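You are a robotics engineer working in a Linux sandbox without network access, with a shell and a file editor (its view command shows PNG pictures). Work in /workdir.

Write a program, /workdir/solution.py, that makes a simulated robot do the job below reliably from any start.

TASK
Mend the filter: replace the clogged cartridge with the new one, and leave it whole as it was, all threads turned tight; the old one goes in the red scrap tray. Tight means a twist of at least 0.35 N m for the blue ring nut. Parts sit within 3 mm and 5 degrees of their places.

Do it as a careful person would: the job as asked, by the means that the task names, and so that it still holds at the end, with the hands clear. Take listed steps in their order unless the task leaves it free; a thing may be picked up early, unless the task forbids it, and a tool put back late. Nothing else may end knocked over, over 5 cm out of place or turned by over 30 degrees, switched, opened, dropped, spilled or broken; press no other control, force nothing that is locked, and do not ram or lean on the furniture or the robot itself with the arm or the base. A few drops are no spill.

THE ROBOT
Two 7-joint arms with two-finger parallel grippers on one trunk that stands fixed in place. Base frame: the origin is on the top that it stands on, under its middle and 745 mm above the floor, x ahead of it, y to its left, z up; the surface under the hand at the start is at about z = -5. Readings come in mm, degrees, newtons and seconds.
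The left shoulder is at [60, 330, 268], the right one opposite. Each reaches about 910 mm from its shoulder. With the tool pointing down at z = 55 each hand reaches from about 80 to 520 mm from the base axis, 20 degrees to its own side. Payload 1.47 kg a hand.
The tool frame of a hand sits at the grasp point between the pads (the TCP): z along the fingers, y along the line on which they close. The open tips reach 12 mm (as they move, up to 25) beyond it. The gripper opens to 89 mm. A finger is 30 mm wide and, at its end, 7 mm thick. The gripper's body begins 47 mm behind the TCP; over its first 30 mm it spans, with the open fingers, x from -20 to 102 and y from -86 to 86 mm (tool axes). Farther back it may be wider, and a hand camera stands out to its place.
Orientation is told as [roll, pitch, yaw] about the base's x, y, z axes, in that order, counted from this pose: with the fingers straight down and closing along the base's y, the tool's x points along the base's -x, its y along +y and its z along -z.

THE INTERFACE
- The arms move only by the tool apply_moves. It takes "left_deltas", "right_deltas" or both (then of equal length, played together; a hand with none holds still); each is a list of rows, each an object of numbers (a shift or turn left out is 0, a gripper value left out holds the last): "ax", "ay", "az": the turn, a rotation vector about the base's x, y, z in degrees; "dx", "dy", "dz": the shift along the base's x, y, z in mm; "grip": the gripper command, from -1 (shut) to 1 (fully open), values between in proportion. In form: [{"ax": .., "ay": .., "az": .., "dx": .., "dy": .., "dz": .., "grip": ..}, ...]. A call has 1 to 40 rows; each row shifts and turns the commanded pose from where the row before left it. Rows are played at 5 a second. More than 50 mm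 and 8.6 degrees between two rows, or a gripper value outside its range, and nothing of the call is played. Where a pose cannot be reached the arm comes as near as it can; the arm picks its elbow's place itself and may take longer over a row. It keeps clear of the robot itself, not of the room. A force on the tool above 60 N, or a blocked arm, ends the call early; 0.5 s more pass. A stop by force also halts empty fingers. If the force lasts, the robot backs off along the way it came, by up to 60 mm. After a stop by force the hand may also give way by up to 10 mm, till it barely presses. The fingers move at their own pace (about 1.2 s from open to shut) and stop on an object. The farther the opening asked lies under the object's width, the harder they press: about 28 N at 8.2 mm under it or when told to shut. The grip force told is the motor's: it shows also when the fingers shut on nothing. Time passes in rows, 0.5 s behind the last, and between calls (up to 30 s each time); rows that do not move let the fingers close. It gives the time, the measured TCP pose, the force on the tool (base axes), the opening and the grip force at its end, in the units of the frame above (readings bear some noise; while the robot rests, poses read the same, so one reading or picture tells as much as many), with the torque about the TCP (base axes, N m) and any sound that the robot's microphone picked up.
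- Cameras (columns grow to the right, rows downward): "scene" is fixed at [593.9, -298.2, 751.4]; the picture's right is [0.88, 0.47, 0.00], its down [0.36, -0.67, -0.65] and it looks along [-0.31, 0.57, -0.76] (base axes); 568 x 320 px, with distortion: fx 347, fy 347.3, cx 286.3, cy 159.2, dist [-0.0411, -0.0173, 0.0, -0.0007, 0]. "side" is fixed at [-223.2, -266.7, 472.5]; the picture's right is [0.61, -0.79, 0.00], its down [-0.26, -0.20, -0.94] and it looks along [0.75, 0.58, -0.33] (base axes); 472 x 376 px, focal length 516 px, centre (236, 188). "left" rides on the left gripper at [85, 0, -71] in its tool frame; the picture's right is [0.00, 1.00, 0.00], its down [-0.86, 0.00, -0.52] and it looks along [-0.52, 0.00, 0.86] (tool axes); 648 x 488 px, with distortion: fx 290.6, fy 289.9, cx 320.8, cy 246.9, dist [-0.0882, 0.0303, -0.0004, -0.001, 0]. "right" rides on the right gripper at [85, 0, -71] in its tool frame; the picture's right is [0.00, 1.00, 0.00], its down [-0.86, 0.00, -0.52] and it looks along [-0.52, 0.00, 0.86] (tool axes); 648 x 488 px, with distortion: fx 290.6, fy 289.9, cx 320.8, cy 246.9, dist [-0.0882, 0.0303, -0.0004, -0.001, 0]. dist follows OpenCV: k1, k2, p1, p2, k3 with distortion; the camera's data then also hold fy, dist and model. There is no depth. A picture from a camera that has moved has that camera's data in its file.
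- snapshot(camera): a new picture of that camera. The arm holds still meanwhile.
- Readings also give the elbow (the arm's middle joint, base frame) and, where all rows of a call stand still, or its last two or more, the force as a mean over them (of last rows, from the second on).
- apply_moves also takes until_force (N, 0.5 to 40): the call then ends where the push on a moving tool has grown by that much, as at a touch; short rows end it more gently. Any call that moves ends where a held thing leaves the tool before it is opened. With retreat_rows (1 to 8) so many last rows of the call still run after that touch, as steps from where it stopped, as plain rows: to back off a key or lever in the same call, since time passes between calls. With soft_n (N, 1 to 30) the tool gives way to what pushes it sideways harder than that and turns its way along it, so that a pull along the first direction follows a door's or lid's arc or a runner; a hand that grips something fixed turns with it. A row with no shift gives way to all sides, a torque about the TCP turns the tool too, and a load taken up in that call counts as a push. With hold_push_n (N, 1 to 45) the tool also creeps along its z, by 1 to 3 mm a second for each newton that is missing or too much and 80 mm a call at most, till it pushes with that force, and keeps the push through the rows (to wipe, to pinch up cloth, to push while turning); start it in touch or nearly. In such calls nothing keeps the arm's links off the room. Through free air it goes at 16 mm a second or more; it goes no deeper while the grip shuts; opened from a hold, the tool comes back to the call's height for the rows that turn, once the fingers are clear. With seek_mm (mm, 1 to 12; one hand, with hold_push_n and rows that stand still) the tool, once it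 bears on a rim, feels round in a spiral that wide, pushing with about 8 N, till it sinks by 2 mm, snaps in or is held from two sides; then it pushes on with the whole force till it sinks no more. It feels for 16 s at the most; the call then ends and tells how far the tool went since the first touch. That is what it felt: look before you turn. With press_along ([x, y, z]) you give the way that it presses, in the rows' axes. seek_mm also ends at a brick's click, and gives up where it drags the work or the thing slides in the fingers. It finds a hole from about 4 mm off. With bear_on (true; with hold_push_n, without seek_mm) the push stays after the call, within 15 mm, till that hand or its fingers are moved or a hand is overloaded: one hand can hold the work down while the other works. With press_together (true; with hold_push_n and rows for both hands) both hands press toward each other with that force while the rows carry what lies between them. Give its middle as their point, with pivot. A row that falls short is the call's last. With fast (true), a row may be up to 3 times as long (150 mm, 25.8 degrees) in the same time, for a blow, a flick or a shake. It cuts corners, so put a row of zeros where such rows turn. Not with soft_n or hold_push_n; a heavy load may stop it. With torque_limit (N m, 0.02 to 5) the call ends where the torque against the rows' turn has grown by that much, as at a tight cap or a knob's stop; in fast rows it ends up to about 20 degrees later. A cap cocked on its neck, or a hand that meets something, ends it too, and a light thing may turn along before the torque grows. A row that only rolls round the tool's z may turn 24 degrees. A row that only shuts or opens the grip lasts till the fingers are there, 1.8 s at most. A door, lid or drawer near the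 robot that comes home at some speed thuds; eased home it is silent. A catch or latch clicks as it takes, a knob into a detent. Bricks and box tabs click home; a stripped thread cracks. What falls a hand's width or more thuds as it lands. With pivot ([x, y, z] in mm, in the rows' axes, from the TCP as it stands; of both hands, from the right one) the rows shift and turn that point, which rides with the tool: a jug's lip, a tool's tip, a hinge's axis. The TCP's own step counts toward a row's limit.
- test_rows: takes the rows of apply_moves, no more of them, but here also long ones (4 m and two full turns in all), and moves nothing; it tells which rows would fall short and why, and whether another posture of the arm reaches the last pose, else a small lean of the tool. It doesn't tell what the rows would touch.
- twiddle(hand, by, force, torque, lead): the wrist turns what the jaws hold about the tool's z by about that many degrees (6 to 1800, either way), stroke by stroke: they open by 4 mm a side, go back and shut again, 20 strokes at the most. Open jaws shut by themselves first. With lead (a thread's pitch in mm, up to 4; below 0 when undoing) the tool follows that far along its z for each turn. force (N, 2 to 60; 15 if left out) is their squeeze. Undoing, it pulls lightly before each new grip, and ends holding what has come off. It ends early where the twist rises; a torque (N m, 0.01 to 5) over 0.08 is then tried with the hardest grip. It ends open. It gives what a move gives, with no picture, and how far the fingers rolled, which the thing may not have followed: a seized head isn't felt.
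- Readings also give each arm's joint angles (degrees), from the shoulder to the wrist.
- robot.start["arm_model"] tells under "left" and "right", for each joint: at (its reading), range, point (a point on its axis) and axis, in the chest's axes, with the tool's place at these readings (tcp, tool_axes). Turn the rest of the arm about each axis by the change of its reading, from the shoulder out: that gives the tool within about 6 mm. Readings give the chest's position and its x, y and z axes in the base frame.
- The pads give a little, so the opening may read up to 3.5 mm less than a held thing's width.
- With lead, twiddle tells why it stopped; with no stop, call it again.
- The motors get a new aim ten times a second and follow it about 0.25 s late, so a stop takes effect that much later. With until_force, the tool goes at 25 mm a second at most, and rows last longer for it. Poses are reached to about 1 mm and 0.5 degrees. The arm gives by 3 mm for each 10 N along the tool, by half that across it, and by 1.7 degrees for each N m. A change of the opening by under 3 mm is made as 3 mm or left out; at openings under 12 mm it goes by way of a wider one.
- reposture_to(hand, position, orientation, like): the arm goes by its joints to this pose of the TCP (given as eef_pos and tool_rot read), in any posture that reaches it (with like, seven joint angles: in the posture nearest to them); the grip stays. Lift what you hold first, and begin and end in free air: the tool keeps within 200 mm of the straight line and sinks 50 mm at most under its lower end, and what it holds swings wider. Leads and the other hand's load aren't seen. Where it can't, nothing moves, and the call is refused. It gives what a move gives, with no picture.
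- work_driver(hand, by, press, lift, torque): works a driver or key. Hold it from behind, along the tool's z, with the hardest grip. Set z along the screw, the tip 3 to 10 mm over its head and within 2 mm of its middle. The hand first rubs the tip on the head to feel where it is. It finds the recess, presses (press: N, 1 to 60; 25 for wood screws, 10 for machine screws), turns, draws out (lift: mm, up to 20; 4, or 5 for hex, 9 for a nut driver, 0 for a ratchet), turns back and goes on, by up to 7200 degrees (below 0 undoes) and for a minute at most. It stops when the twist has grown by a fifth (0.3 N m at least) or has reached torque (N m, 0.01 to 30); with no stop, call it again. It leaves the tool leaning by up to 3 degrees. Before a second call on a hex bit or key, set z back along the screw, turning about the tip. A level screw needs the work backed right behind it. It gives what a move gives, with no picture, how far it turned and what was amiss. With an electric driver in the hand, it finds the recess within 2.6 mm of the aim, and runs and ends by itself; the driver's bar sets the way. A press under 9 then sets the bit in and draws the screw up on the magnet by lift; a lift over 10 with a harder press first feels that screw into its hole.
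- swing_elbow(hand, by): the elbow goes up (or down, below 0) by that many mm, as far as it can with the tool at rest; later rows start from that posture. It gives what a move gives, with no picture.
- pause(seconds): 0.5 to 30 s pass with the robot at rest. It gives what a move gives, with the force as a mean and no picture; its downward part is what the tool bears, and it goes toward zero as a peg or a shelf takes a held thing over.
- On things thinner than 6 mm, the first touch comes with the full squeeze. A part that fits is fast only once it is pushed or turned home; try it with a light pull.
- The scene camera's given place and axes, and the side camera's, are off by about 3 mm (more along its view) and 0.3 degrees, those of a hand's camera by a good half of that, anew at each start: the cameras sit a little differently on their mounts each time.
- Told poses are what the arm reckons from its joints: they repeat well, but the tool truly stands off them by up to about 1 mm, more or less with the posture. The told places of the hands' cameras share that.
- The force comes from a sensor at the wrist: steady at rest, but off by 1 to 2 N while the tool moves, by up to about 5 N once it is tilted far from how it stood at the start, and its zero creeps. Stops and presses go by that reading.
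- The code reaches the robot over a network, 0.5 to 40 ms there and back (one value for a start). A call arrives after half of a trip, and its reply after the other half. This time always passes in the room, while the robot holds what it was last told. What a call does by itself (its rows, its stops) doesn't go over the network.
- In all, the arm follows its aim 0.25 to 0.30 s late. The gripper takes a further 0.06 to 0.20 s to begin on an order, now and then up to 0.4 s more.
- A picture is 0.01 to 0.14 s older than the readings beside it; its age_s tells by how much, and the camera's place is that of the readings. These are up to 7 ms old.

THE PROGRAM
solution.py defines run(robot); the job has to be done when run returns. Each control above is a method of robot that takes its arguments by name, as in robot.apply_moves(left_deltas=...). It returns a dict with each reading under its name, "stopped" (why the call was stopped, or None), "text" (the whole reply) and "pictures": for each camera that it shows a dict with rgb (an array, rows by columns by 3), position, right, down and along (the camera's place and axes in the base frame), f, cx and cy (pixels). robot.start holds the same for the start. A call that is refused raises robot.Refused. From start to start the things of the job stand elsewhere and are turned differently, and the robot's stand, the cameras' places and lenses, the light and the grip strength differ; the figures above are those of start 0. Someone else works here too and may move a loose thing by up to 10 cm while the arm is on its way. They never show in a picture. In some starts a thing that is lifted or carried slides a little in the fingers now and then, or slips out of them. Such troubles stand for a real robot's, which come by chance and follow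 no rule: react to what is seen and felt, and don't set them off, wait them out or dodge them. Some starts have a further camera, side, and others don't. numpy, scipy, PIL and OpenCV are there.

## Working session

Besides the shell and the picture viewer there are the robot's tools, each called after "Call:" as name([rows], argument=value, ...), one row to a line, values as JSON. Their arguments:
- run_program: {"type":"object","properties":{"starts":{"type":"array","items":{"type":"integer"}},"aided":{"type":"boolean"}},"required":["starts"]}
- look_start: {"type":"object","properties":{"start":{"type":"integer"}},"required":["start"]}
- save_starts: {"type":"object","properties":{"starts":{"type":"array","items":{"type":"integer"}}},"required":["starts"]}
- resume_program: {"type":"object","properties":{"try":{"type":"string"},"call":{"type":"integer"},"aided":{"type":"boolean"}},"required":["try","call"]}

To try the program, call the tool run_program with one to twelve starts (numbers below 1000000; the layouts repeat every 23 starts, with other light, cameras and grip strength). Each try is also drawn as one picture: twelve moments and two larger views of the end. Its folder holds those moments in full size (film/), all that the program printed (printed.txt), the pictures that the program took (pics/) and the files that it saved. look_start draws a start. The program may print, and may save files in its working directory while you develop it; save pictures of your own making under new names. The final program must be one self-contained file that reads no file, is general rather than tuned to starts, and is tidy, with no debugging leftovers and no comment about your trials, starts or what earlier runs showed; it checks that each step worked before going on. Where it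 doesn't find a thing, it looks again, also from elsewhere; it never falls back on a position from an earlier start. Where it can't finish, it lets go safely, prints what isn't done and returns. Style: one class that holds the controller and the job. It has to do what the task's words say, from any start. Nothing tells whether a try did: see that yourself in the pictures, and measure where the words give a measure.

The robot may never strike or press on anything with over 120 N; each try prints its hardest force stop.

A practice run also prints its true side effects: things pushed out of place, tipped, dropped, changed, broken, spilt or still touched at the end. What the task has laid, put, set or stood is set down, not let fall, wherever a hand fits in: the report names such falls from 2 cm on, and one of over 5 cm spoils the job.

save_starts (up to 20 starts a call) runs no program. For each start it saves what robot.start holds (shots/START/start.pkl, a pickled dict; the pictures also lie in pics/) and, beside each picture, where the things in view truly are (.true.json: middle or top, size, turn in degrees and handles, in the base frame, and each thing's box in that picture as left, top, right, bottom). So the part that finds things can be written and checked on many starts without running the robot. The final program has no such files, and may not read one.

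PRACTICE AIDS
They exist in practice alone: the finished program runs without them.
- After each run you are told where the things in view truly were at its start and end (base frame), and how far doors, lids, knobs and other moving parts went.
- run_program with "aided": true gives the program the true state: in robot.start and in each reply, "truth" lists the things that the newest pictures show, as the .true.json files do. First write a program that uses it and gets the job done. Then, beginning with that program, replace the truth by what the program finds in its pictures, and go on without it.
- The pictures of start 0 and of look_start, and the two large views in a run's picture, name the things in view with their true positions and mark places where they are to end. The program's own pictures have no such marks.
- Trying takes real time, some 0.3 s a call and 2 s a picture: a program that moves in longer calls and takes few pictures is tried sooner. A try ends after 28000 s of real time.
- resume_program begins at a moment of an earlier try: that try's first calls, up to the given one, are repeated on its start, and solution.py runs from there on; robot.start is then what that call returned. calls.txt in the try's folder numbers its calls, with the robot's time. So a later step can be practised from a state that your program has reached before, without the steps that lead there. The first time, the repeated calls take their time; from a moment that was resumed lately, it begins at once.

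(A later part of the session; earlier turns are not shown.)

```bash
cd /workdir && ls && wc -l src/*.py && cat src/a_vision.py
```

```text
__pycache__
build.sh
dev
m_scene.png
m_side.png
old
pics
runs
shots
solution.py
src
start0
summ.py
v.png
v_right.png
v_side.png
  361 src/a_vision.py
  854 src/b_job.py
 1215 total
"""Replace the clogged cartridge of the limescale filter and screw the filter tight again.

The left hand does the work. It finds each part with its own camera, by fitting the outline of a
model made of stacked drums. The right hand holds the old cartridge when other parts stick on it.
Lengths are in mm, angles in degrees and forces in newtons.
"""
from collections import namedtuple
from contextlib import suppress
from itertools import chain, islice

import cv2
import numpy as np
from scipy.optimize import least_squares
from scipy.spatial.transform import Rotation

Drum = namedtuple("Drum", "radius low high paint bore", defaults=(0.0,))
Part = namedtuple("Part", "tips width waist girth side mouth inside")
Pose = namedtuple("Pose", "origin axis size")
View = namedtuple("View", "position axes lens slopes grain paints clear")
Outline = namedtuple("Outline", "edge tangent patch paint")

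UP = np.array([0.0, 0.0, 1.0])
LEVEL = np.array([1.0, 1.0, 0.0])

# The parts at nominal size, with heights counted from the rim of the neck of the assembled filter.
# A pile is a tuple of parts that sit on one another, the top one first.
NUT, DOME, SEAL, OLD, NEW, NECK = "ring nut", "dome", "seal disc", "clogged cartridge", "new cartridge", "filter"
CARTRIDGES = (OLD, NEW)
ASSEMBLY = (NEW, SEAL, DOME, NUT)
SHAPES = {
    NUT: (Drum(26.2, -9, 8, "blue", 22.5), Drum(26.2, 8, 12.2, "blue", 17.2)),
    DOME: (Drum(21.8, 4, 7.4, "white", 13), Drum(16.5, 7.4, 34, "white")),
    SEAL: (Drum(21.8, 0, 3.8, "black", 7.5), Drum(11.5, 3.8, 18, "black", 7.5)),
    OLD: (Drum(17, -84, -6, "brown"), Drum(17.4, -6, -0.8, None), Drum(6.9, -0.8, 26, None)),
    NEW: (Drum(17, -84, -6, "white"), Drum(17.4, -6, -0.8, "green"), Drum(6.9, -0.8, 26, "green")),
    NECK: (Drum(21.7, -15.5, 0, "blue", 19),),
}
# tips, width: where the fingertips go when they come from above, and how wide the part is there.
# waist, girth: the same for a grip from the side. side: how far it leans when it lies on its side.
# mouth, inside: its height over its seat where it meets the part below, and where it has gone in.
PARTS = {
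    NUT: Part(tips=-5.5, width=52.5, waist=1.5, girth=52.5, side=90, mouth=45, inside=11),
    DOME: Part(tips=12, width=32, waist=5.7, girth=43, side=101, mouth=22, inside=11),
    SEAL: Part(tips=6.5, width=23.2, waist=2, girth=43, side=126, mouth=26, inside=23),
    OLD: Part(tips=3, width=14, waist=-38, girth=34.5, side=90, mouth=84, inside=81),
    NEW: Part(tips=3, width=14, waist=-38, girth=34.5, side=90, mouth=84, inside=81),
}
SEEN, SURE = 0.28, 0.4  # the likeness from which a part counts as seen, and as seen beyond doubt


def unit(vector):
    return vector / np.maximum(np.linalg.norm(vector, axis=-1, keepdims=True), 1e-9)


def ramp(value, low, high):
    return np.clip((value - low) / (high - low), 0, 1)


def apart(points, other):
    """The level distance."""
    return np.linalg.norm((points - other)[..., :2], axis=-1)


def turn_of(angles):
    return Rotation.from_euler("xyz", angles, degrees=True)


def best_first(found):
    return sorted(found, key=lambda item: -item[0])


def grid(reach, step):
    """A level square of points around the origin."""
    ticks = np.arange(-round(reach / step), round(reach / step) + 1) * step
    return np.stack(np.meshgrid(ticks, ticks, [0.0]), -1)[:, :, 0]


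def shape_of(pile, lifted=(), lift=0.0):
    """The drums of a pile, some of its parts lifted; what is sunk in the filter is left out."""
    drums = []
    for name in pile:
        floor = -7 if NECK in pile and name in CARTRIDGES else -np.inf
        rise = lift if name in lifted else 0
        drums += [drum._replace(low=max(drum.low + rise, floor), high=drum.high + rise)
                  for drum in SHAPES[name] if drum.high + rise > floor + 2]
    return drums


def top_shape(pile):
    """The drums by which a pile is found; of the parts on the filter, only the top one counts."""
    return shape_of((pile[0], NECK))[:-1] if NECK in pile[1:] else shape_of(pile)


def shifted(pose, shift):
    return pose._replace(origin=pose.origin + shift)


def waist_of(pile, pose):
    return pose.origin + PARTS[pile[-1]].waist * pose.size * pose.axis


def resting(pile, point, axis, size):
    """The pose of a pile that rests on the level of a point, with its waist over it."""
    sag = max(drum.radius * np.hypot(*axis[:2]) - end * axis[2] for drum in shape_of(pile) for end in (drum.low, drum.high))
    return Pose(point + size * (sag * UP - PARTS[pile[-1]].waist * axis * LEVEL), axis, size)


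def resting_axes(pile):
    """The ways that a pile's axis may point once it has fallen on a level surface."""
    slender = pile[-1] in CARTRIDGES
    lying = [turn_of([0, PARTS[pile[-1]].side, yaw]).apply(UP) for yaw in range(0, 360, 15 if slender else 30)]
    return lying + ([UP] if slender else [UP, -UP])


def make_view(picture):
    """The camera model, the edge maps and the paint maps of a picture."""
    image = cv2.GaussianBlur(picture["rgb"].astype(np.float32), (0, 0), 0.8)
    slopes = [cv2.Sobel(image, cv2.CV_32F, i, 1 - i, scale=1 / 8) for i in (1, 0)]
    doubled = ((slopes[0] + 1j * slopes[1]) ** 2).sum(2)
    doubled /= np.abs(doubled) + 60
    grain = cv2.GaussianBlur(np.dstack([doubled.real, doubled.imag]), (0, 0), 1.0)
    red, green, blue = cv2.split(image)
    value = image.max(2)
    tint = (value - image.min(2)) / (value + 15)
    warmth = (red - blue) / (red + 15)
    hue = (green - blue) / (np.abs(red - blue) + 15)
    paints = {
        "blue": ramp((blue - red) / (blue + 15), 0.12, 0.3) * ramp((blue - green) / (blue + 15), 0.0, 0.1),
        "green": ramp((green - np.maximum(red, blue)) / (green + 15), 0.05, 0.18),
        "red": ramp((red - green) / (red + 15), 0.25, 0.75) * ramp(hue, 0.36, 0.26),
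        "white": ramp(tint, 0.38, 0.22) * ramp(value, 60, 100),
        "black": ramp(tint, 0.4, 0.25) * ramp(value, 135, 95),
        "wood": np.maximum(ramp(warmth, -0.06, 0.0) * ramp(value, 50, 70), ramp(image.min(2), 200, 220)),
        "brown": ramp(warmth, 0.2, 0.42) * ramp(hue, 0.0, 0.25) * ramp(hue, 0.8, 0.62),
    }
    lens = (picture["f"], picture.get("fy", picture["f"]), picture["cx"], picture["cy"], *picture.get("dist", [0] * 5))
    axes = np.array([picture["right"], picture["down"], picture["along"]], float)
    return View(np.array(picture["position"], float), axes, lens, slopes, grain, paints, np.ones_like(value))


def remount(view, mount):
    """The view with its camera shifted and turned on its mount, along its own axes."""
    turn = Rotation.from_rotvec(mount[3:], degrees=True).as_matrix()
    return view._replace(position=view.position + mount[:3] @ view.axes, axes=turn.T @ view.axes)


def project(view, points):
    fx, fy, cx, cy, k1, k2, p1, p2, k3 = view.lens
    local = (points - view.position) @ view.axes.T
    depth = np.maximum(local[..., 2], 1.0)
    x, y = local[..., 0] / depth, local[..., 1] / depth
    r2 = np.minimum(x * x + y * y, 2.5)
    radial = 1 + r2 * (k1 + r2 * (k2 + r2 * k3))
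    return np.stack([fx * (x * radial + 2 * p1 * x * y + p2 * (r2 + 2 * x * x)) + cx,
                     fy * (y * radial + 2 * p2 * x * y + p1 * (r2 + 2 * y * y)) + cy], -1)


def sample(image, pixels):
    """The image's values at an array of pixels with two leading axes; zero outside it."""
    return cv2.remap(image, np.clip(pixels, -9, 9999).astype(np.float32), None, cv2.INTER_LINEAR)


def hide(view, bodies):
    """The view without the pixels that these convex bodies cover."""
    clear = view.clear.copy()
    for corners in bodies:
        cv2.fillConvexPoly(clear, cv2.convexHull(np.round(project(view, corners)).astype(np.int32)), 0)
    return view._replace(clear=clear)


def circle(radius, height, spacing):
    """Points on a level circle, and its tangents there."""
    angle = np.linspace(0, 2 * np.pi, max(6, int(2 * np.pi * radius / spacing)), endpoint=False)
    spoke = np.stack([np.cos(angle), np.sin(angle), 0 * angle], 1)
    return radius * spoke + height * UP, np.cross(UP, spoke)


def frame_of(axis, toward):
    side = unit(np.cross(axis, toward + np.array([1e-3, 2e-3, 3e-3])))
    return np.array([np.cross(side, axis), side, axis])


def bodies_of(shape, pose, margin):
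    """Points around each drum of a shape."""
    return [pose.origin + pose.size * np.vstack([circle(drum.radius + margin, height, 6)[0] for height in (
        drum.low - margin, drum.high + margin)]) @ frame_of(pose.axis, 0) for drum in shape]


def in_sight(shape, points, eye):
    """Which points no drum hides from the eye, all in the shape's own frame."""
    ray = eye - points
    a, b, c = (ray[:, :2] ** 2).sum(1) + 1e-9, (ray * points)[:, :2].sum(1), (points[:, :2] ** 2).sum(1)
    free = np.ones(len(points), bool)
    for drum in shape:
        root = np.sqrt(np.maximum(b * b - a * (c - (drum.radius - 0.3) ** 2), 0))
        ends = (np.array([[drum.low + 0.3], [drum.high - 0.3]]) - points[:, 2]) / (ray[:, 2] + 1e-9)
        span = np.array([np.maximum((-b - root) / a, ends.min(0)).clip(0), np.minimum((root - b) / a, ends.max(0))])
        free &= (span[1] <= span[0]) | (a * span ** 2 + 2 * b * span + c < (drum.bore + 0.3) ** 2).all(0)
    return free


def outline(shape, pose, eye, spacing):
    """The points on edges and on painted faces that the eye sees, as offsets from the origin."""
    frame = frame_of(pose.axis, eye - pose.origin)
    eye = frame @ (eye - pose.origin) / pose.size
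    edges, patches, paints = [], [np.zeros((0, 3))], []
    rims = [(radius, end, drum.paint) for drum in shape for end in (drum.low, drum.high)
            for radius in (drum.radius, drum.bore) if radius]
    edges += [circle(*rim[:2], spacing) for rim in rims if rims.count(rim) == 1]
    for drum in shape:
        heights = np.arange(drum.low + spacing / 2, drum.high, spacing)
        near = drum.radius / max(eye[0], drum.radius)
        for sign in (-1, 1):
            flank = drum.radius * np.array([near, sign * np.sqrt(1 - near ** 2), 0])
            edges.append((flank + heights[:, None] * UP, np.tile(UP, (len(heights), 1))))
        if drum.paint:
            belts = np.linspace(drum.low, drum.high, 3 + int((drum.high - drum.low) / (5 * spacing)))[1:-1]
            rings = [(drum.radius, height) for height in belts]
            rings += [(max(drum.radius - 3, (drum.radius + drum.bore) / 2), end) for end in (drum.low, drum.high)]
            patches.append(np.vstack([circle(*ring, 2 * spacing)[0] for ring in rings]))
            paints += [drum.paint] * len(patches[-1])
    edge, tangent = (np.vstack(column) for column in zip(*edges))
    patch = np.vstack(patches)
    seen, shown = in_sight(shape, edge, eye), in_sight(shape, patch, eye)
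    return Outline(pose.size * edge[seen] @ frame, tangent[seen] @ frame,
                   pose.size * patch[shown] @ frame, np.array(paints)[shown])


def normals(view, points, tangents):
    along = unit(project(view, points + 0.2 * tangents) - project(view, points))
    return along[:, ::-1] * [1, -1]


def likeness(shape, pose, view, shifts=np.zeros((1, 3)), spacing=3.0):
    """How well, from 0 to 1, edges and paint agree with the shape, for each shift of its pose.

    Edges count only as far as they agree in all directions, so that a straight border scores little.
    """
    def weighted(values, pixels):
        weights = sample(view.clear, pixels)
        return values * weights / np.maximum(weights.sum(1, keepdims=True), 0.3 * weights.shape[1])

    line = outline(shape, pose, view.position, spacing)
    origins = (pose.origin + shifts)[:, None]
    nx, ny = normals(view, pose.origin + line.edge, line.tangent).T
    doubled = np.stack([nx * nx - ny * ny, 2 * nx * ny], 1)
    pixels = project(view, origins + line.edge)
    support = weighted(np.einsum("spk,pk->sp", sample(view.grain, pixels), doubled), pixels)
    balanced = support.sum(1).clip(0) ** 2 - ((support @ doubled) ** 2).sum(1)
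    score = np.sqrt(balanced.clip(0) / (1 - (doubled.mean(0) ** 2).sum()))
    for paint in set(line.paint):
        pixels = project(view, origins + line.patch[line.paint == paint])
        score *= weighted(sample(view.paints[paint], pixels), pixels).sum(1) ** (1 / len(set(line.paint)))
    return score


def search(shape, guesses, views, reach, keep=8):
    """The best (likeness, pose) among the guessed poses, each shifted level by up to reach."""
    def best(pose, shifts, spacing):
        scores = np.mean([likeness(shape, pose, view, shifts, spacing) for view in views], 0)
        return scores.max(), shifted(pose, shifts[scores.argmax()])

    cells, coarse, fine = (grid(*span).reshape(-1, 3) for span in ((reach, 80), (min(reach, 40), 3), (2.5, 0.5)))
    found = best_first(best(shifted(pose, cell), coarse, 6.0) for pose in guesses for cell in cells)
    return best_first(best(pose, fine, 3.0) for _, pose in found[:keep])[0]


def nearest_edges(view, pixels, across, reach):
    """For each pixel, a strong edge close by along its normal, and the weight of that edge."""
    steps = np.arange(-reach - 1, reach + 1.1, 0.25)
    spots = pixels[:, None] + steps[:, None] * across[:, None]
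    slope = sum(sample(view.slopes[i], spots) * across[:, i, None, None] for i in (0, 1))
    strength = cv2.GaussianBlur(np.linalg.norm(slope, axis=2), (9, 1), 1.5)
    peaks = strength[:, 1:-1] * (strength[:, 1:-1] > np.maximum(strength[:, :-2], strength[:, 2:]))
    pick = np.arange(len(pixels)), (np.sqrt(peaks) * np.exp(-(steps[1:-1] / reach) ** 2)).argmax(1)
    return spots[:, 1:-1][pick], ramp(peaks[pick], 2, 16) * sample(view.clear, pixels[None])[0]


def refine(shape, pose, views, shift, lean=(0, 0, 0), growth=0.0, slack=0.0):
    """Fit the pose to the edges in the views; return it and a correction of the camera's mount.

    shift, lean, growth and slack tell how far its origin, axis and size and the mount may be off.
    """
    def unpack(values):
        change = np.zeros(len(spread))
        change[spread > 0] = values * spread[spread > 0]
        return change[:3], Rotation.from_rotvec(change[3:6], degrees=True).as_matrix(), 1 + change[6], change[7:]

    def pixels_of(values):
        offset, turn, scale, mount = unpack(values)
        return [project(remount(view, mount), pose.origin + offset + scale * line.edge @ turn.T)
                for view, line in zip(views, lines)]

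    def misfit(values, goals, reach):
        errors = np.concatenate([((pixels - goal) * across).sum(1) * weight for pixels, across, (goal, weight)
                                 in zip(pixels_of(values), acrosses, goals)])
        return np.concatenate([np.sign(errors) * np.sqrt(np.log1p((errors / (0.3 * reach)) ** 2)), values])

    spread = np.array([*shift, *lean, growth] + [slack] * 3 + [slack / 10] * 3, float)
    lines = [outline(shape, pose, view.position, 2.0) for view in views]
    acrosses = [normals(view, pose.origin + line.edge, line.tangent) for view, line in zip(views, lines)]
    values = np.zeros((spread > 0).sum())
    for reach in (5, 3, 2, 2):
        goals = [nearest_edges(*each, reach) for each in zip(views, pixels_of(values), acrosses)]
        values = least_squares(misfit, values, args=(goals, reach), max_nfev=25).x
    offset, turn, scale, mount = unpack(values)
    return Pose(pose.origin + offset, turn @ pose.axis, pose.size * scale), mount


def measure(shape, pose, views, rises, reach):
    """The (likeness, pose) of a shape that stands about as guessed, but higher or lower or to one side."""
    _, pose = search(shape, [shifted(pose, rise * UP) for rise in rises], views, reach)
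    pose, _ = refine(shape, pose, views, (5, 5, 5), (0, 0, 0) if pose.axis[2] == 1 else (5, 5, 5))
    return min(likeness(shape, pose, view)[0] for view in views), pose


def make_out(pile, guesses, views):
    """Each (likeness, pose) that a fallen pile may have near the guesses; it may lie aslant on something."""
    def swung(pose, turn):
        axis = unit(pose.axis + np.radians(turn) @ frame_of(pose.axis, 0))
        return Pose(waist_of(pile, pose) - PARTS[pile[-1]].waist * pose.size * axis, axis, pose.size)

    def climb(pose):
        for step in (14, 14, 8, 4):
            tries = [shifted(swung(pose, turn), rise * step * UP) for turn in grid(step, step).reshape(-1, 3) for rise in (-0.4, 0, 0.4)]
            _, pose = search(shape, tries, views, 6, keep=4)
        return measure(shape, pose._replace(axis=UP) if pose.axis[2] > 0.993 else pose, views, [0], 3)

    shape = shape_of(pile)
    starts = best_first(search(shape, [guess], views, 40) for guess in guesses)
    return [climb(pose) for _, pose in starts[:6]]


def find_tray(view, centre):
    """The middle of the red tray in the level plane through centre, or None."""
    step = 3
    plane = centre + grid(480, step)
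    red = sample(view.paints["red"] * view.clear, project(view, plane))
    squares = []
    for level in (0.2, 0.35, 0.5, 0.65, 0.8):
        mask = cv2.morphologyEx((red > level).astype(np.uint8), cv2.MORPH_OPEN, np.ones((3, 3)))
        for contour in cv2.findContours(mask, cv2.RETR_EXTERNAL, cv2.CHAIN_APPROX_SIMPLE)[0]:
            middle, sides, _ = cv2.minAreaRect(contour)
            if 110 < step * min(sides) and step * max(sides) < 220:
                fill = (cv2.contourArea(contour) + cv2.contourArea(cv2.convexHull(contour))) / 2 / max(sides) ** 2
                squares.append((fill, plane[0, 0] + step * np.array([*middle, 0])))
    fill, middle = max(squares, key=lambda item: item[0], default=(0, None))
    return middle if fill > 0.6 else None


def room_map(view, centre):
    """Points of the level plane through centre, and how far around each the table looks bare."""
    step = 2
    plane = centre + grid(480, step)
    contrast = np.sqrt(sum(slope ** 2 for slope in view.slopes).sum(2))
    plain = (contrast < 20) * view.paints["wood"] * view.clear
    _, labels, stats, _ = cv2.connectedComponentsWithStats((sample(plain, project(view, plane)) < 0.6).astype(np.uint8))
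    bare = (labels == 0) | (stats[labels, cv2.CC_STAT_AREA] < 30)
    room = step * cv2.distanceTransform(bare.astype(np.uint8), cv2.DIST_L2, 5)
    _, labels, stats, _ = cv2.connectedComponentsWithStats((room > 20).astype(np.uint8))
    return plane, room * (stats[labels, cv2.CC_STAT_AREA] * step ** 2 > 170 ** 2)
```

```bash
cd /workdir && sed -n 1,420p src/b_job.py
```

```text
NECK_HEIGHT = 118  # of its rim over the table
DOME_TOP = 36
TRAY_FLOOR = 4
TIGHT = 0.35  # N m
MAX_STEPS, MAX_SETBACKS = 100, 14
LEFT_BASE, RIGHT_BASE = np.array([60.0, 330.0, 0.0]), np.array([60.0, -330.0, 0.0])
LOOKOUTS = (((265, 150, 450), -130), ((370, -70, 400), -120), ((400, 330, 400), -130), ((330, 130, 400), 40))
HANDOVER, HANDOVER_WRIST = np.array([340.0, 130.0, 390.0]), 105
# Places of the right hand when it points level, each with the bearing of its fingers.
STATIONS = {"in": ((340, 130, 350), 70), "near": ((299, 17, 350), 70), "aside": ((415, -100, 350), 48)}
WRISTS = (-90, -60, -120, -30, -150, 0, 30, 60, 90, 120, 150)  # angles of the last joint, the handiest first
PROBES = ((0, 0), (1.2, 0), (-1.2, 0), (0, 1.2), (0, -1.2), (2.4, 0), (-2.4, 0), (0, 2.4), (0, -2.4), (0, 0))
OPEN = 89
PAD = 8  # from the fingertips back to the place on the pads that grips
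STIFFNESS = 1.7  # of the left arm, in newtons per mm downward
# Points on the left hand in its own frame, which is the base's when it points down: z is up, the camera at -x.
HAND = np.array([(x, y, z) for xs, half, heights in (((-17, 17), 50, (10,)), ((-38, 20), 80, (47,)),
                                                     ((-102, -70), 45, (47, 100)), ((-40, 40), 70, (77, 130, 180)),
                                                     ((-110, 0, 110), 100, (250,)))
                 for x in xs for y in np.linspace(-half, half, 5) for z in heights])


def tip_length(gap):
    """How far the fingertips reach beyond the grasp point at this opening."""
    return np.sqrt(55 ** 2 - (gap / 2 - 9) ** 2) - 30


def pad_depth(tilt):
    """How far the corner of a tilted finger lies under the place that grips."""
    return PAD * np.cos(np.radians(tilt)) + 12 * abs(np.sin(np.radians(tilt)))


def wrapped(angle):
    return (angle + 180) % 360 - 180


def bearing_of(vector):
    return np.degrees(np.arctan2(vector[1], vector[0]))


def lean_of(axis):
    """How far an axis leans from upright toward x."""
    return np.degrees(np.arctan2(axis[0], axis[2])) if axis[2] > -0.99 else 180.0


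def yaw_for(point, wrist):
    """The left hand's yaw over a point, with its last joint at about this angle."""
    return bearing_of(point - LEFT_BASE) + 180 + wrist


def row(shift=(0, 0, 0), turn=(0, 0, 0)):
    return dict(zip(("dx", "dy", "dz", "ax", "ay", "az"), map(float, (*shift, *turn))))


def rows_between(start, goal, step, turn):
    """Rows from one pose of the left hand to another, on a way that keeps off the arm's base."""
    change = goal - start
    count = int(np.ceil(max(np.linalg.norm(change[:3]) / step, np.linalg.norm(change[3:]) / turn, 1)))
    path = np.linspace(start, goal, count + 1)
    radii = apart(path[:, :3], LEFT_BASE)
    path[:, :3] += unit((path[:, :3] - LEFT_BASE) * LEVEL) * (min(radii[0], radii[-1], 260) - radii).clip(0)[:, None]
    return [row(b[:3] - a[:3], (turn_of(b[3:]) * turn_of(a[3:]).inv()).as_rotvec(degrees=True)) for a, b in zip(path, path[1:])]


def grip_order(gap):
    return float(np.clip(2 * gap / OPEN - 1, -1, 1))


def room_from(posts, points):
    """How far the points stay from upright posts, each given as (x, y, z of its top, radius)."""
    posts = np.array(posts, float)[:, None]
    return np.maximum(apart(posts[..., :3], points) - posts[..., 3], points[..., 2] - posts[..., 2]).min()


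class FilterMender:
    """Drives the arms and does the job. A step that did not work raises RuntimeError."""

    def __init__(self, robot):
        self.robot = robot
        self.reading = robot.start
        self.aim = np.array([*self.reading["left_eef_pos"], *self.reading["left_tool_rot"]])  # as commanded
        self.mount = np.zeros(6)  # the left camera's error on its mount
        self.size = 1.0
        self.table = -5.0
        self.tray = None
        self.spares = None
        self.rear = None  # the way from the filter to the leaflet behind it
        self.fixtures = [(0, 0, 900, 60), (*LEFT_BASE[:2], 300, 80), (*RIGHT_BASE[:2], 300, 80)]
        self.overview = None
        self.places = {}  # the pose of each part that is neither astray nor in the left hand
        self.astray = {}  # the piles that have fallen, and where each was last
        self.load = ()  # the pile in the left hand,
        self.hold = None  # its pose in the hand,
        self.square = True  # and whether it was gripped upright, from straight above
        self.misses = []  # poses of the hand in which a grip failed
        self.helper = "rest"  # where the right hand is: at rest or at one of its stations
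        self.scrapped = False
        self.tight = False
        self.done = False

    # ---- The arms

    def read(self, name, hand="left"):
        return np.array(self.reading[f"{hand}_{name}"])

    def force(self):
        return np.array(self.reading.get("left_mean force", self.reading["left_wrist_force"]))

    def wrist(self):
        return self.read("joint angles")[6]

    def play(self, rows, hand="left", **limits):
        """Play the rows, and tell whether they ran to their end."""
        for first in range(0, len(rows), 40):
            self.reading = self.robot.apply_moves(**{f"{hand}_deltas": rows[first:first + 40]}, **limits)
            if self.reading["stopped"]:
                return False
        return True

    def grip(self, gap, hand="left"):
        self.play([{"grip": grip_order(gap)}, {}], hand)
        return self.read("finger_gap", hand)

    def measured(self):
        """The left hand's pose, with its yaw unwrapped by the wrist's angle."""
        pose = np.concatenate([self.read("eef_pos"), self.read("tool_rot")])
        pose[5] += 360 * np.round((yaw_for(pose[:3], self.wrist()) - pose[5]) / 360)
        return pose

    def move(self, position=None, angles=None, step=30.0, turn=8.0, gap=None, settle=True, **limits):
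        """Move the left hand; return False where one of the limits stopped it."""
        start = self.aim
        goal = np.concatenate([start[:3] if position is None else position, start[3:] if angles is None else angles])
        rows = rows_between(start, goal, step, turn)
        if gap is not None:
            rows[0]["grip"] = grip_order(gap)
        through = self.play(rows + [{}, {}] * settle, **limits)
        if through:
            self.aim = goal
        elif "row's line" in self.reading["text"]:
            change = goal - start
            self.aim = start + change * ((self.read("eef_pos") - start[:3]) @ change[:3]) / (change[:3] @ change[:3])
        else:
            self.aim = self.measured()
        self.check_load()
        if not through and not limits:
            raise RuntimeError(f"the left arm was {self.reading['stopped']}")
        if through and np.linalg.norm(self.read("eef_pos") - goal[:3]) > 15 + np.linalg.norm(self.force()):
            self.aim = self.measured()
            raise RuntimeError("the left arm fell short")
        return through

    def lift(self, height, **options):
        return self.move(self.aim[:3] + height * UP, **options)

    def roll(self, angle, turn=23.0, **options):
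        return self.move(angles=self.aim[3:] + angle * UP, turn=turn, **options)

    def ease(self, position, angles=None, **options):
        """Move the left hand slowly, where it should touch nothing."""
        if not self.move(position, angles, step=8, until_force=8, **options):
            raise RuntimeError("something is in the way of the left hand")

    def bear_down(self, push, twist=0.0):
        """Press on what is gripped with this force. The arm springs outward as it gives, so its aim is drawn in."""
        force = self.force()
        give = (UP + 0.3 * unit((self.aim[:3] - LEFT_BASE) * LEVEL)) * (push - force[2]) / STIFFNESS
        self.move(self.aim[:3] - 0.9 * give + 0.3 * force * LEVEL, self.aim[3:] + twist * UP, step=5, turn=2)

    def reposture(self, hand, position, angles, like):
        self.reading = self.robot.reposture_to(hand=hand, position=list(map(float, position)), like=list(map(float, like)),
                                               orientation=wrapped(np.array(angles, float)).tolist())
        if self.reading["stopped"]:
            raise RuntimeError(f"the {hand} arm was {self.reading['stopped']}")

    def safe_height(self):
        """The height at which the left hand and its load pass over the filter."""
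        hanging = 20
        if self.load:
            hanging = np.linalg.norm(np.vstack(bodies_of(shape_of(self.load), self.hold, 0)), axis=1).max()
        return self.table + (NECK_HEIGHT + 36) * self.size + 15 + hanging

    def travel(self, point, yaw, height=0.0, gap=None):
        """Rise clear of the work, and go over a point with the fingers down."""
        if self.aim[2] < self.safe_height() - 3:
            self.lift(self.safe_height() - self.aim[2], step=20, settle=False)
        if abs(self.aim[4]) > 5:
            self.move(angles=self.aim[3:] * UP, settle=False)
        self.move(point * LEVEL + max(height, self.safe_height()) * UP, [0, 0, yaw], gap=gap)

    def within_reach(self, pose):
        """Whether the left hand can go over a pose, tilt, and come down to it."""
        over = np.array([*pose[:2], max(pose[2], self.safe_height()), *pose[3:]])
        way = [self.aim, over * [1, 1, 1, 0, 0, 1], over, pose]
        rows = [each for a, b in zip(way, way[1:]) for each in rows_between(a, b, 60, 18)]
        return "fall short" not in self.robot.test_rows(left_deltas=rows)["text"]

    def steer(self, point, yaw, lever=0.0):
        """Bring the load upright to a point; return the level error at lever along its axis."""
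        axis = self.hold.axis
        angles = [np.degrees(np.arctan2(axis[1], axis[2])), -np.degrees(np.arcsin(axis[0])), yaw]
        self.move(point - turn_of(angles).apply(self.hold.origin), angles, step=12)
        now = self.held_pose()
        return (now.origin + lever * now.axis - point) * LEVEL

    def held_pose(self):
        turn = turn_of(self.read("tool_rot"))
        return Pose(self.read("eef_pos") + turn.apply(self.hold.origin), turn.apply(self.hold.axis), self.size)

    # ---- What is where

    def pile_with(self, name):
        origin = self.places[name].origin
        return tuple(other for other in SHAPES if other in self.places and apart(self.places[other].origin, origin) < 8
                     and abs(self.places[other].origin[2] - origin[2]) < 120)

    def on_table(self):
        """The poses of the parts that the right hand does not hold either."""
        return {name: pose for name, pose in self.places.items() if pose.origin[2] < HANDOVER[2] - 80}

    def rise_of(self, pose):
        """How far a part stands over its seat on the filter."""
        return pose.origin[2] - self.places[NECK].origin[2]

    def sits(self, name, within=3.5):
        """Whether a part is upright on the filter, and no more than this over its seat."""
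        return name in self.pile_with(NECK) and self.places[name].axis[2] == 1 and self.rise_of(self.places[name]) < within

    def ready_for(self, name):
        """Whether the filter holds just the parts that go on before this one."""
        before = ASSEMBLY[:ASSEMBLY.index(name)]
        return all(map(self.sits, before)) and set(self.pile_with(NECK)) <= {NECK, *before, name}

    def lose(self, pile, point):
        for name in pile:
            self.places.pop(name, None)
        self.astray[pile] = point
        self.scrapped &= OLD not in pile

    def lade(self, pile):
        for name in pile:
            self.places.pop(name, None)
        self.load = pile

    def unload(self):
        pile, pose, self.load = self.load, self.held_pose(), ()
        if pose.axis[2] > 0.99:
            self.places.update(dict.fromkeys(pile, pose._replace(axis=UP)))
        else:
            self.lose(pile, waist_of(pile, pose))

    def check_load(self):
        reason = self.reading["stopped"] or ""
        if self.load and ("left hand" in reason and "left the tool" in reason or self.read("finger_gap") < 8):
            pile, self.load = self.load, ()
            self.lose(pile, self.read("eef_pos"))
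            raise RuntimeError(f"the {pile[0]} slipped out of the fingers")

    def solids(self, but=()):
        """The robot, the leaflet and the parts, as posts."""
        return self.fixtures + [(*(pose.origin + SHAPES[name][-1].high * self.size * UP), 28)
                                for name, pose in self.on_table().items() if name not in but]

    def clearance(self, pose, but=()):
        """How far the left hand's body, in this pose, stays from the table and what is on it."""
        posts = self.solids(but) + [(0, 0, self.table, 2000)]
        if self.tray is not None:
            neck = self.places[NECK].origin
            posts += [(*place[:2], self.table + height, radius) for place, height, radius in (
                (self.tray, 33, 105), (self.spares, 18, 75), (neck, 10, 92), (neck, 48, 60))]
        return room_from(posts, pose[:3] + turn_of(pose[3:]).apply(HAND))

    # ---- Looking

    def look(self, at_load=False):
        """A view from the left hand, without the gripper and, unless wanted, without its load."""
        view = remount(make_view(self.robot.snapshot(camera="left")["pictures"]["left"]), self.mount)
        gap = self.read("finger_gap")
        sections = ((tip_length(gap) + 1, 11, gap / 2 + 9), (tip_length(gap) - 30, 17, gap / 2 + 24), (-47, 17, 90))
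        finger = np.array([[x, y, -z] for z, half, outer in sections for x in (-half, half) for y in (gap / 2 - 1, outer)])
        body = np.array([[x, y, 47] for x in (-38, 20) for y in (-90, 90)])
        turn = turn_of(self.read("tool_rot"))
        view = hide(view, [self.read("eef_pos") + turn.apply(part) for part in (finger, finger * [1, -1, 1], body)])
        if self.load and not at_load:
            view = hide(view, bodies_of(shape_of(self.load), self.held_pose(), 2))
        return view

    def lookouts(self):
        """Views of the whole work place, from one place after another."""
        for place, wrist in LOOKOUTS:
            place = np.array(place, float)
            self.travel(place, yaw_for(place, wrist), place[2], gap=None if self.load else OPEN)
            yield self.look()

    def views_of(self, point, wrists=(90, -90), height=0.0):
        """Views of a point, one for each wrist angle, from as nearly over it as the hand has room to turn."""
        over = point * LEVEL + max(height, point[2] + 80, self.safe_height()) * UP
        for place in np.linspace(over, HANDOVER, 30):
            if apart(place, LEFT_BASE) < 620 and min(self.clearance([*place, 0, 0, yaw]) for yaw in range(0, 360, 30)) > 15:
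                break
        views = []
        for wrist in wrists:
            yaw = yaw_for(place, wrist)
            if apart(self.aim[:3], place) < 1 and self.aim[2] > place[2] - 1 and not self.aim[3:5].any():
                self.roll(yaw - self.aim[5], settle=False)
            offset = turn_of([0, 0, yaw]).apply([35 if self.load else 0, 0, 0])
            self.travel(place + offset, yaw, place[2], gap=None if self.load else OPEN)
            views.append(self.look())
        return views

    def sightings(self, shape, guesses, views, good):
        """Poses anywhere on the table that look like a shape: the good ones at once, the doubtful ones last."""
        cells = [cell for cell in (HANDOVER * LEVEL + grid(480, 80)).reshape(-1, 3) if apart(cell, LEFT_BASE) < 720 and cell[0] > 0]
        doubtful = []
        for view in views:
            found = best_first(search(shape, [shifted(guess, cell) for guess in guesses], [view], 40, keep=2) for cell in cells)
            found = [(score, pose) for score, pose in found if score > 0.1 and room_from(self.solids(), pose.origin) > 5]
            yield from (pose for score, pose in found[:3] if score > good)
            doubtful += found
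        yield from (pose for _, pose in best_first(doubtful))

    def find_tray(self, view):
        for view in chain([view], self.lookouts()):
            middle = find_tray(view, HANDOVER * LEVEL + (self.table + 20) * UP)
            if middle is not None:
                return middle
        raise RuntimeError("the scrap tray is nowhere to be seen")

    def locate(self, pile):
        """Measure a pile from two opposite sides, so that the camera's errors cancel; it may have been moved."""
        shape, last = top_shape(pile), self.places[pile[0]]
        pose = last
        for _ in range(2):
            views = self.views_of(pose.origin)
            score, pose = measure(shape, pose, views, range(-16, 17, 4), 15)
            if score > SEEN:
                self.places.update({name: shifted(self.places[name], (pose.origin - last.origin) * LEVEL)
                                    for name in pile} if NECK in pile else dict.fromkeys(pile, pose))
                self.places[pile[0]] = pose
                return pose
            _, pose = search(shape, [last], self.views_of(last.origin, height=last.origin[2] + 200), 160)
        if pile != (NECK,):
            self.lose(pile[:1] if NECK in pile else pile, last.origin)
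        raise RuntimeError(f"the {pile[0]} is not where it was")

    def find_on(self, pile, base):
        """See whether a pile that is astray has fallen upright on a base, and if so note its place."""
        pose = self.places[base]
        rises = np.arange(0, PARTS[pile[-1]].mouth + 12, 4)
        score, found = measure(top_shape(pile + (NECK,)), pose, self.views_of(pose.origin + rises[-1] / 2 * UP), rises, 6)
        if score > SURE and apart(found.origin, pose.origin) < 7 and found.origin[2] > pose.origin[2] - 4:
            self.places.update(dict.fromkeys(pile, found))
            del self.astray[pile]
        return pile not in self.astray

    def recover(self, pile):
        """Find a pile that has fallen: on the filter, under the place where it was last, or anywhere else."""
        neck = self.places[NECK]
        if apart(self.astray[pile], neck.origin) < 120 and self.find_on(pile, NECK):
            return
        lying = [resting(pile, (self.table + 2) * UP, axis, self.size) for axis in resting_axes(pile)]
        sightings = self.sightings(shape_of(pile), lying, self.lookouts(), 0.2)
        leads = chain([self.astray[pile]], (waist_of(pile, pose) for pose in sightings))
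        visited, found = [], [(0.0, None)]
        for point in chain(islice(leads, 2), [neck.origin], leads):
            if any(apart(point, other) < 25 for other in visited):
                continue
            visited.append(point)
            guesses = [shifted(pose, point * LEVEL + rise * UP) for pose in lying for rise in (0, 15, 30)]
            if point is neck.origin:
                guesses = [shifted(pose, neck.origin + rise * UP) for pose in lying for rise in (0, 15, 30)]
            views = self.views_of(point * LEVEL + guesses[-1].origin[2] * UP)
            found += [(score, pose) for score, pose in make_out(pile, guesses, views)
                      if room_from(self.solids(), waist_of(pile, pose)) > 5 or self.rise_of(pose) > 3]
            score, pose = best_first(found)[0]
            if score > max(SEEN, SURE + 0.1 - 0.03 * len(visited)):
                self.places.update(dict.fromkeys(pile, pose))
                del self.astray[pile]
                return
            if len(visited) == 12:
                break
        point = self.astray.pop(pile)
        self.astray.update({(name,): point for name in pile})
        raise RuntimeError(f"the {pile[-1]} is nowhere to be seen")

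    def recheck_hold(self):
        """See whether the load has slid in the fingers since it was gripped, and allow for that."""
        shape, view = shape_of(self.load), self.look(at_load=True)
        turn = turn_of(self.read("tool_rot")).inv()
        view = view._replace(position=turn.apply(view.position - self.read("eef_pos")), axes=turn.apply(view.axes))
        slides = np.arange(-20, 20.1, 0.5)[:, None] * UP
        scores = likeness(shape, self.hold, view, slides)
        if scores.max() > SEEN and abs(slides[scores.argmax(), 2]) > 2.5:
            self.hold = shifted(self.hold, slides[scores.argmax()])

    def feel_height(self):
        """Touch the top of the dome, and correct the camera's error in height by it."""
        top = self.places[DOME].origin + (DOME_TOP * self.size + tip_length(0)) * UP
        self.grip(0)
        self.move(top + 12 * UP, step=10)
        self.lift(-22, step=1.5, until_force=3)
        error = self.read("eef_pos")[2] - top[2]
        self.lift(15, settle=False)
        if abs(error) < 7:
            self.mount[:3] += error * self.overview.axes[:, 2]
            self.table += error
            self.places = {name: shifted(pose, error * UP) for name, pose in self.places.items()}

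    def survey(self):
        """Find the things, and measure the filter's size and the camera's error on it."""
        self.overview = next(self.lookouts())
        shape = shape_of((NUT, DOME))
        guesses = [Pose((self.table + NECK_HEIGHT * size) * UP, UP, size) for size in (0.93, 1.0, 1.07)]
        for pose in islice(self.sightings(shape, guesses, chain([self.overview], self.lookouts()), SEEN), 8):
            views = self.views_of(pose.origin, (-90, 90), 280) + self.views_of(pose.origin, (150, 30, -90))
            _, pose = search(shape, [shifted(pose, rise * UP) for rise in range(-20, 21, 4)], views, 18)
            pose, mount = refine(shape, pose, views, (5, 5, 8), growth=0.05, slack=1.5)
            if min(likeness(shape, pose, remount(view, mount))[0] for view in views) > SEEN:
```

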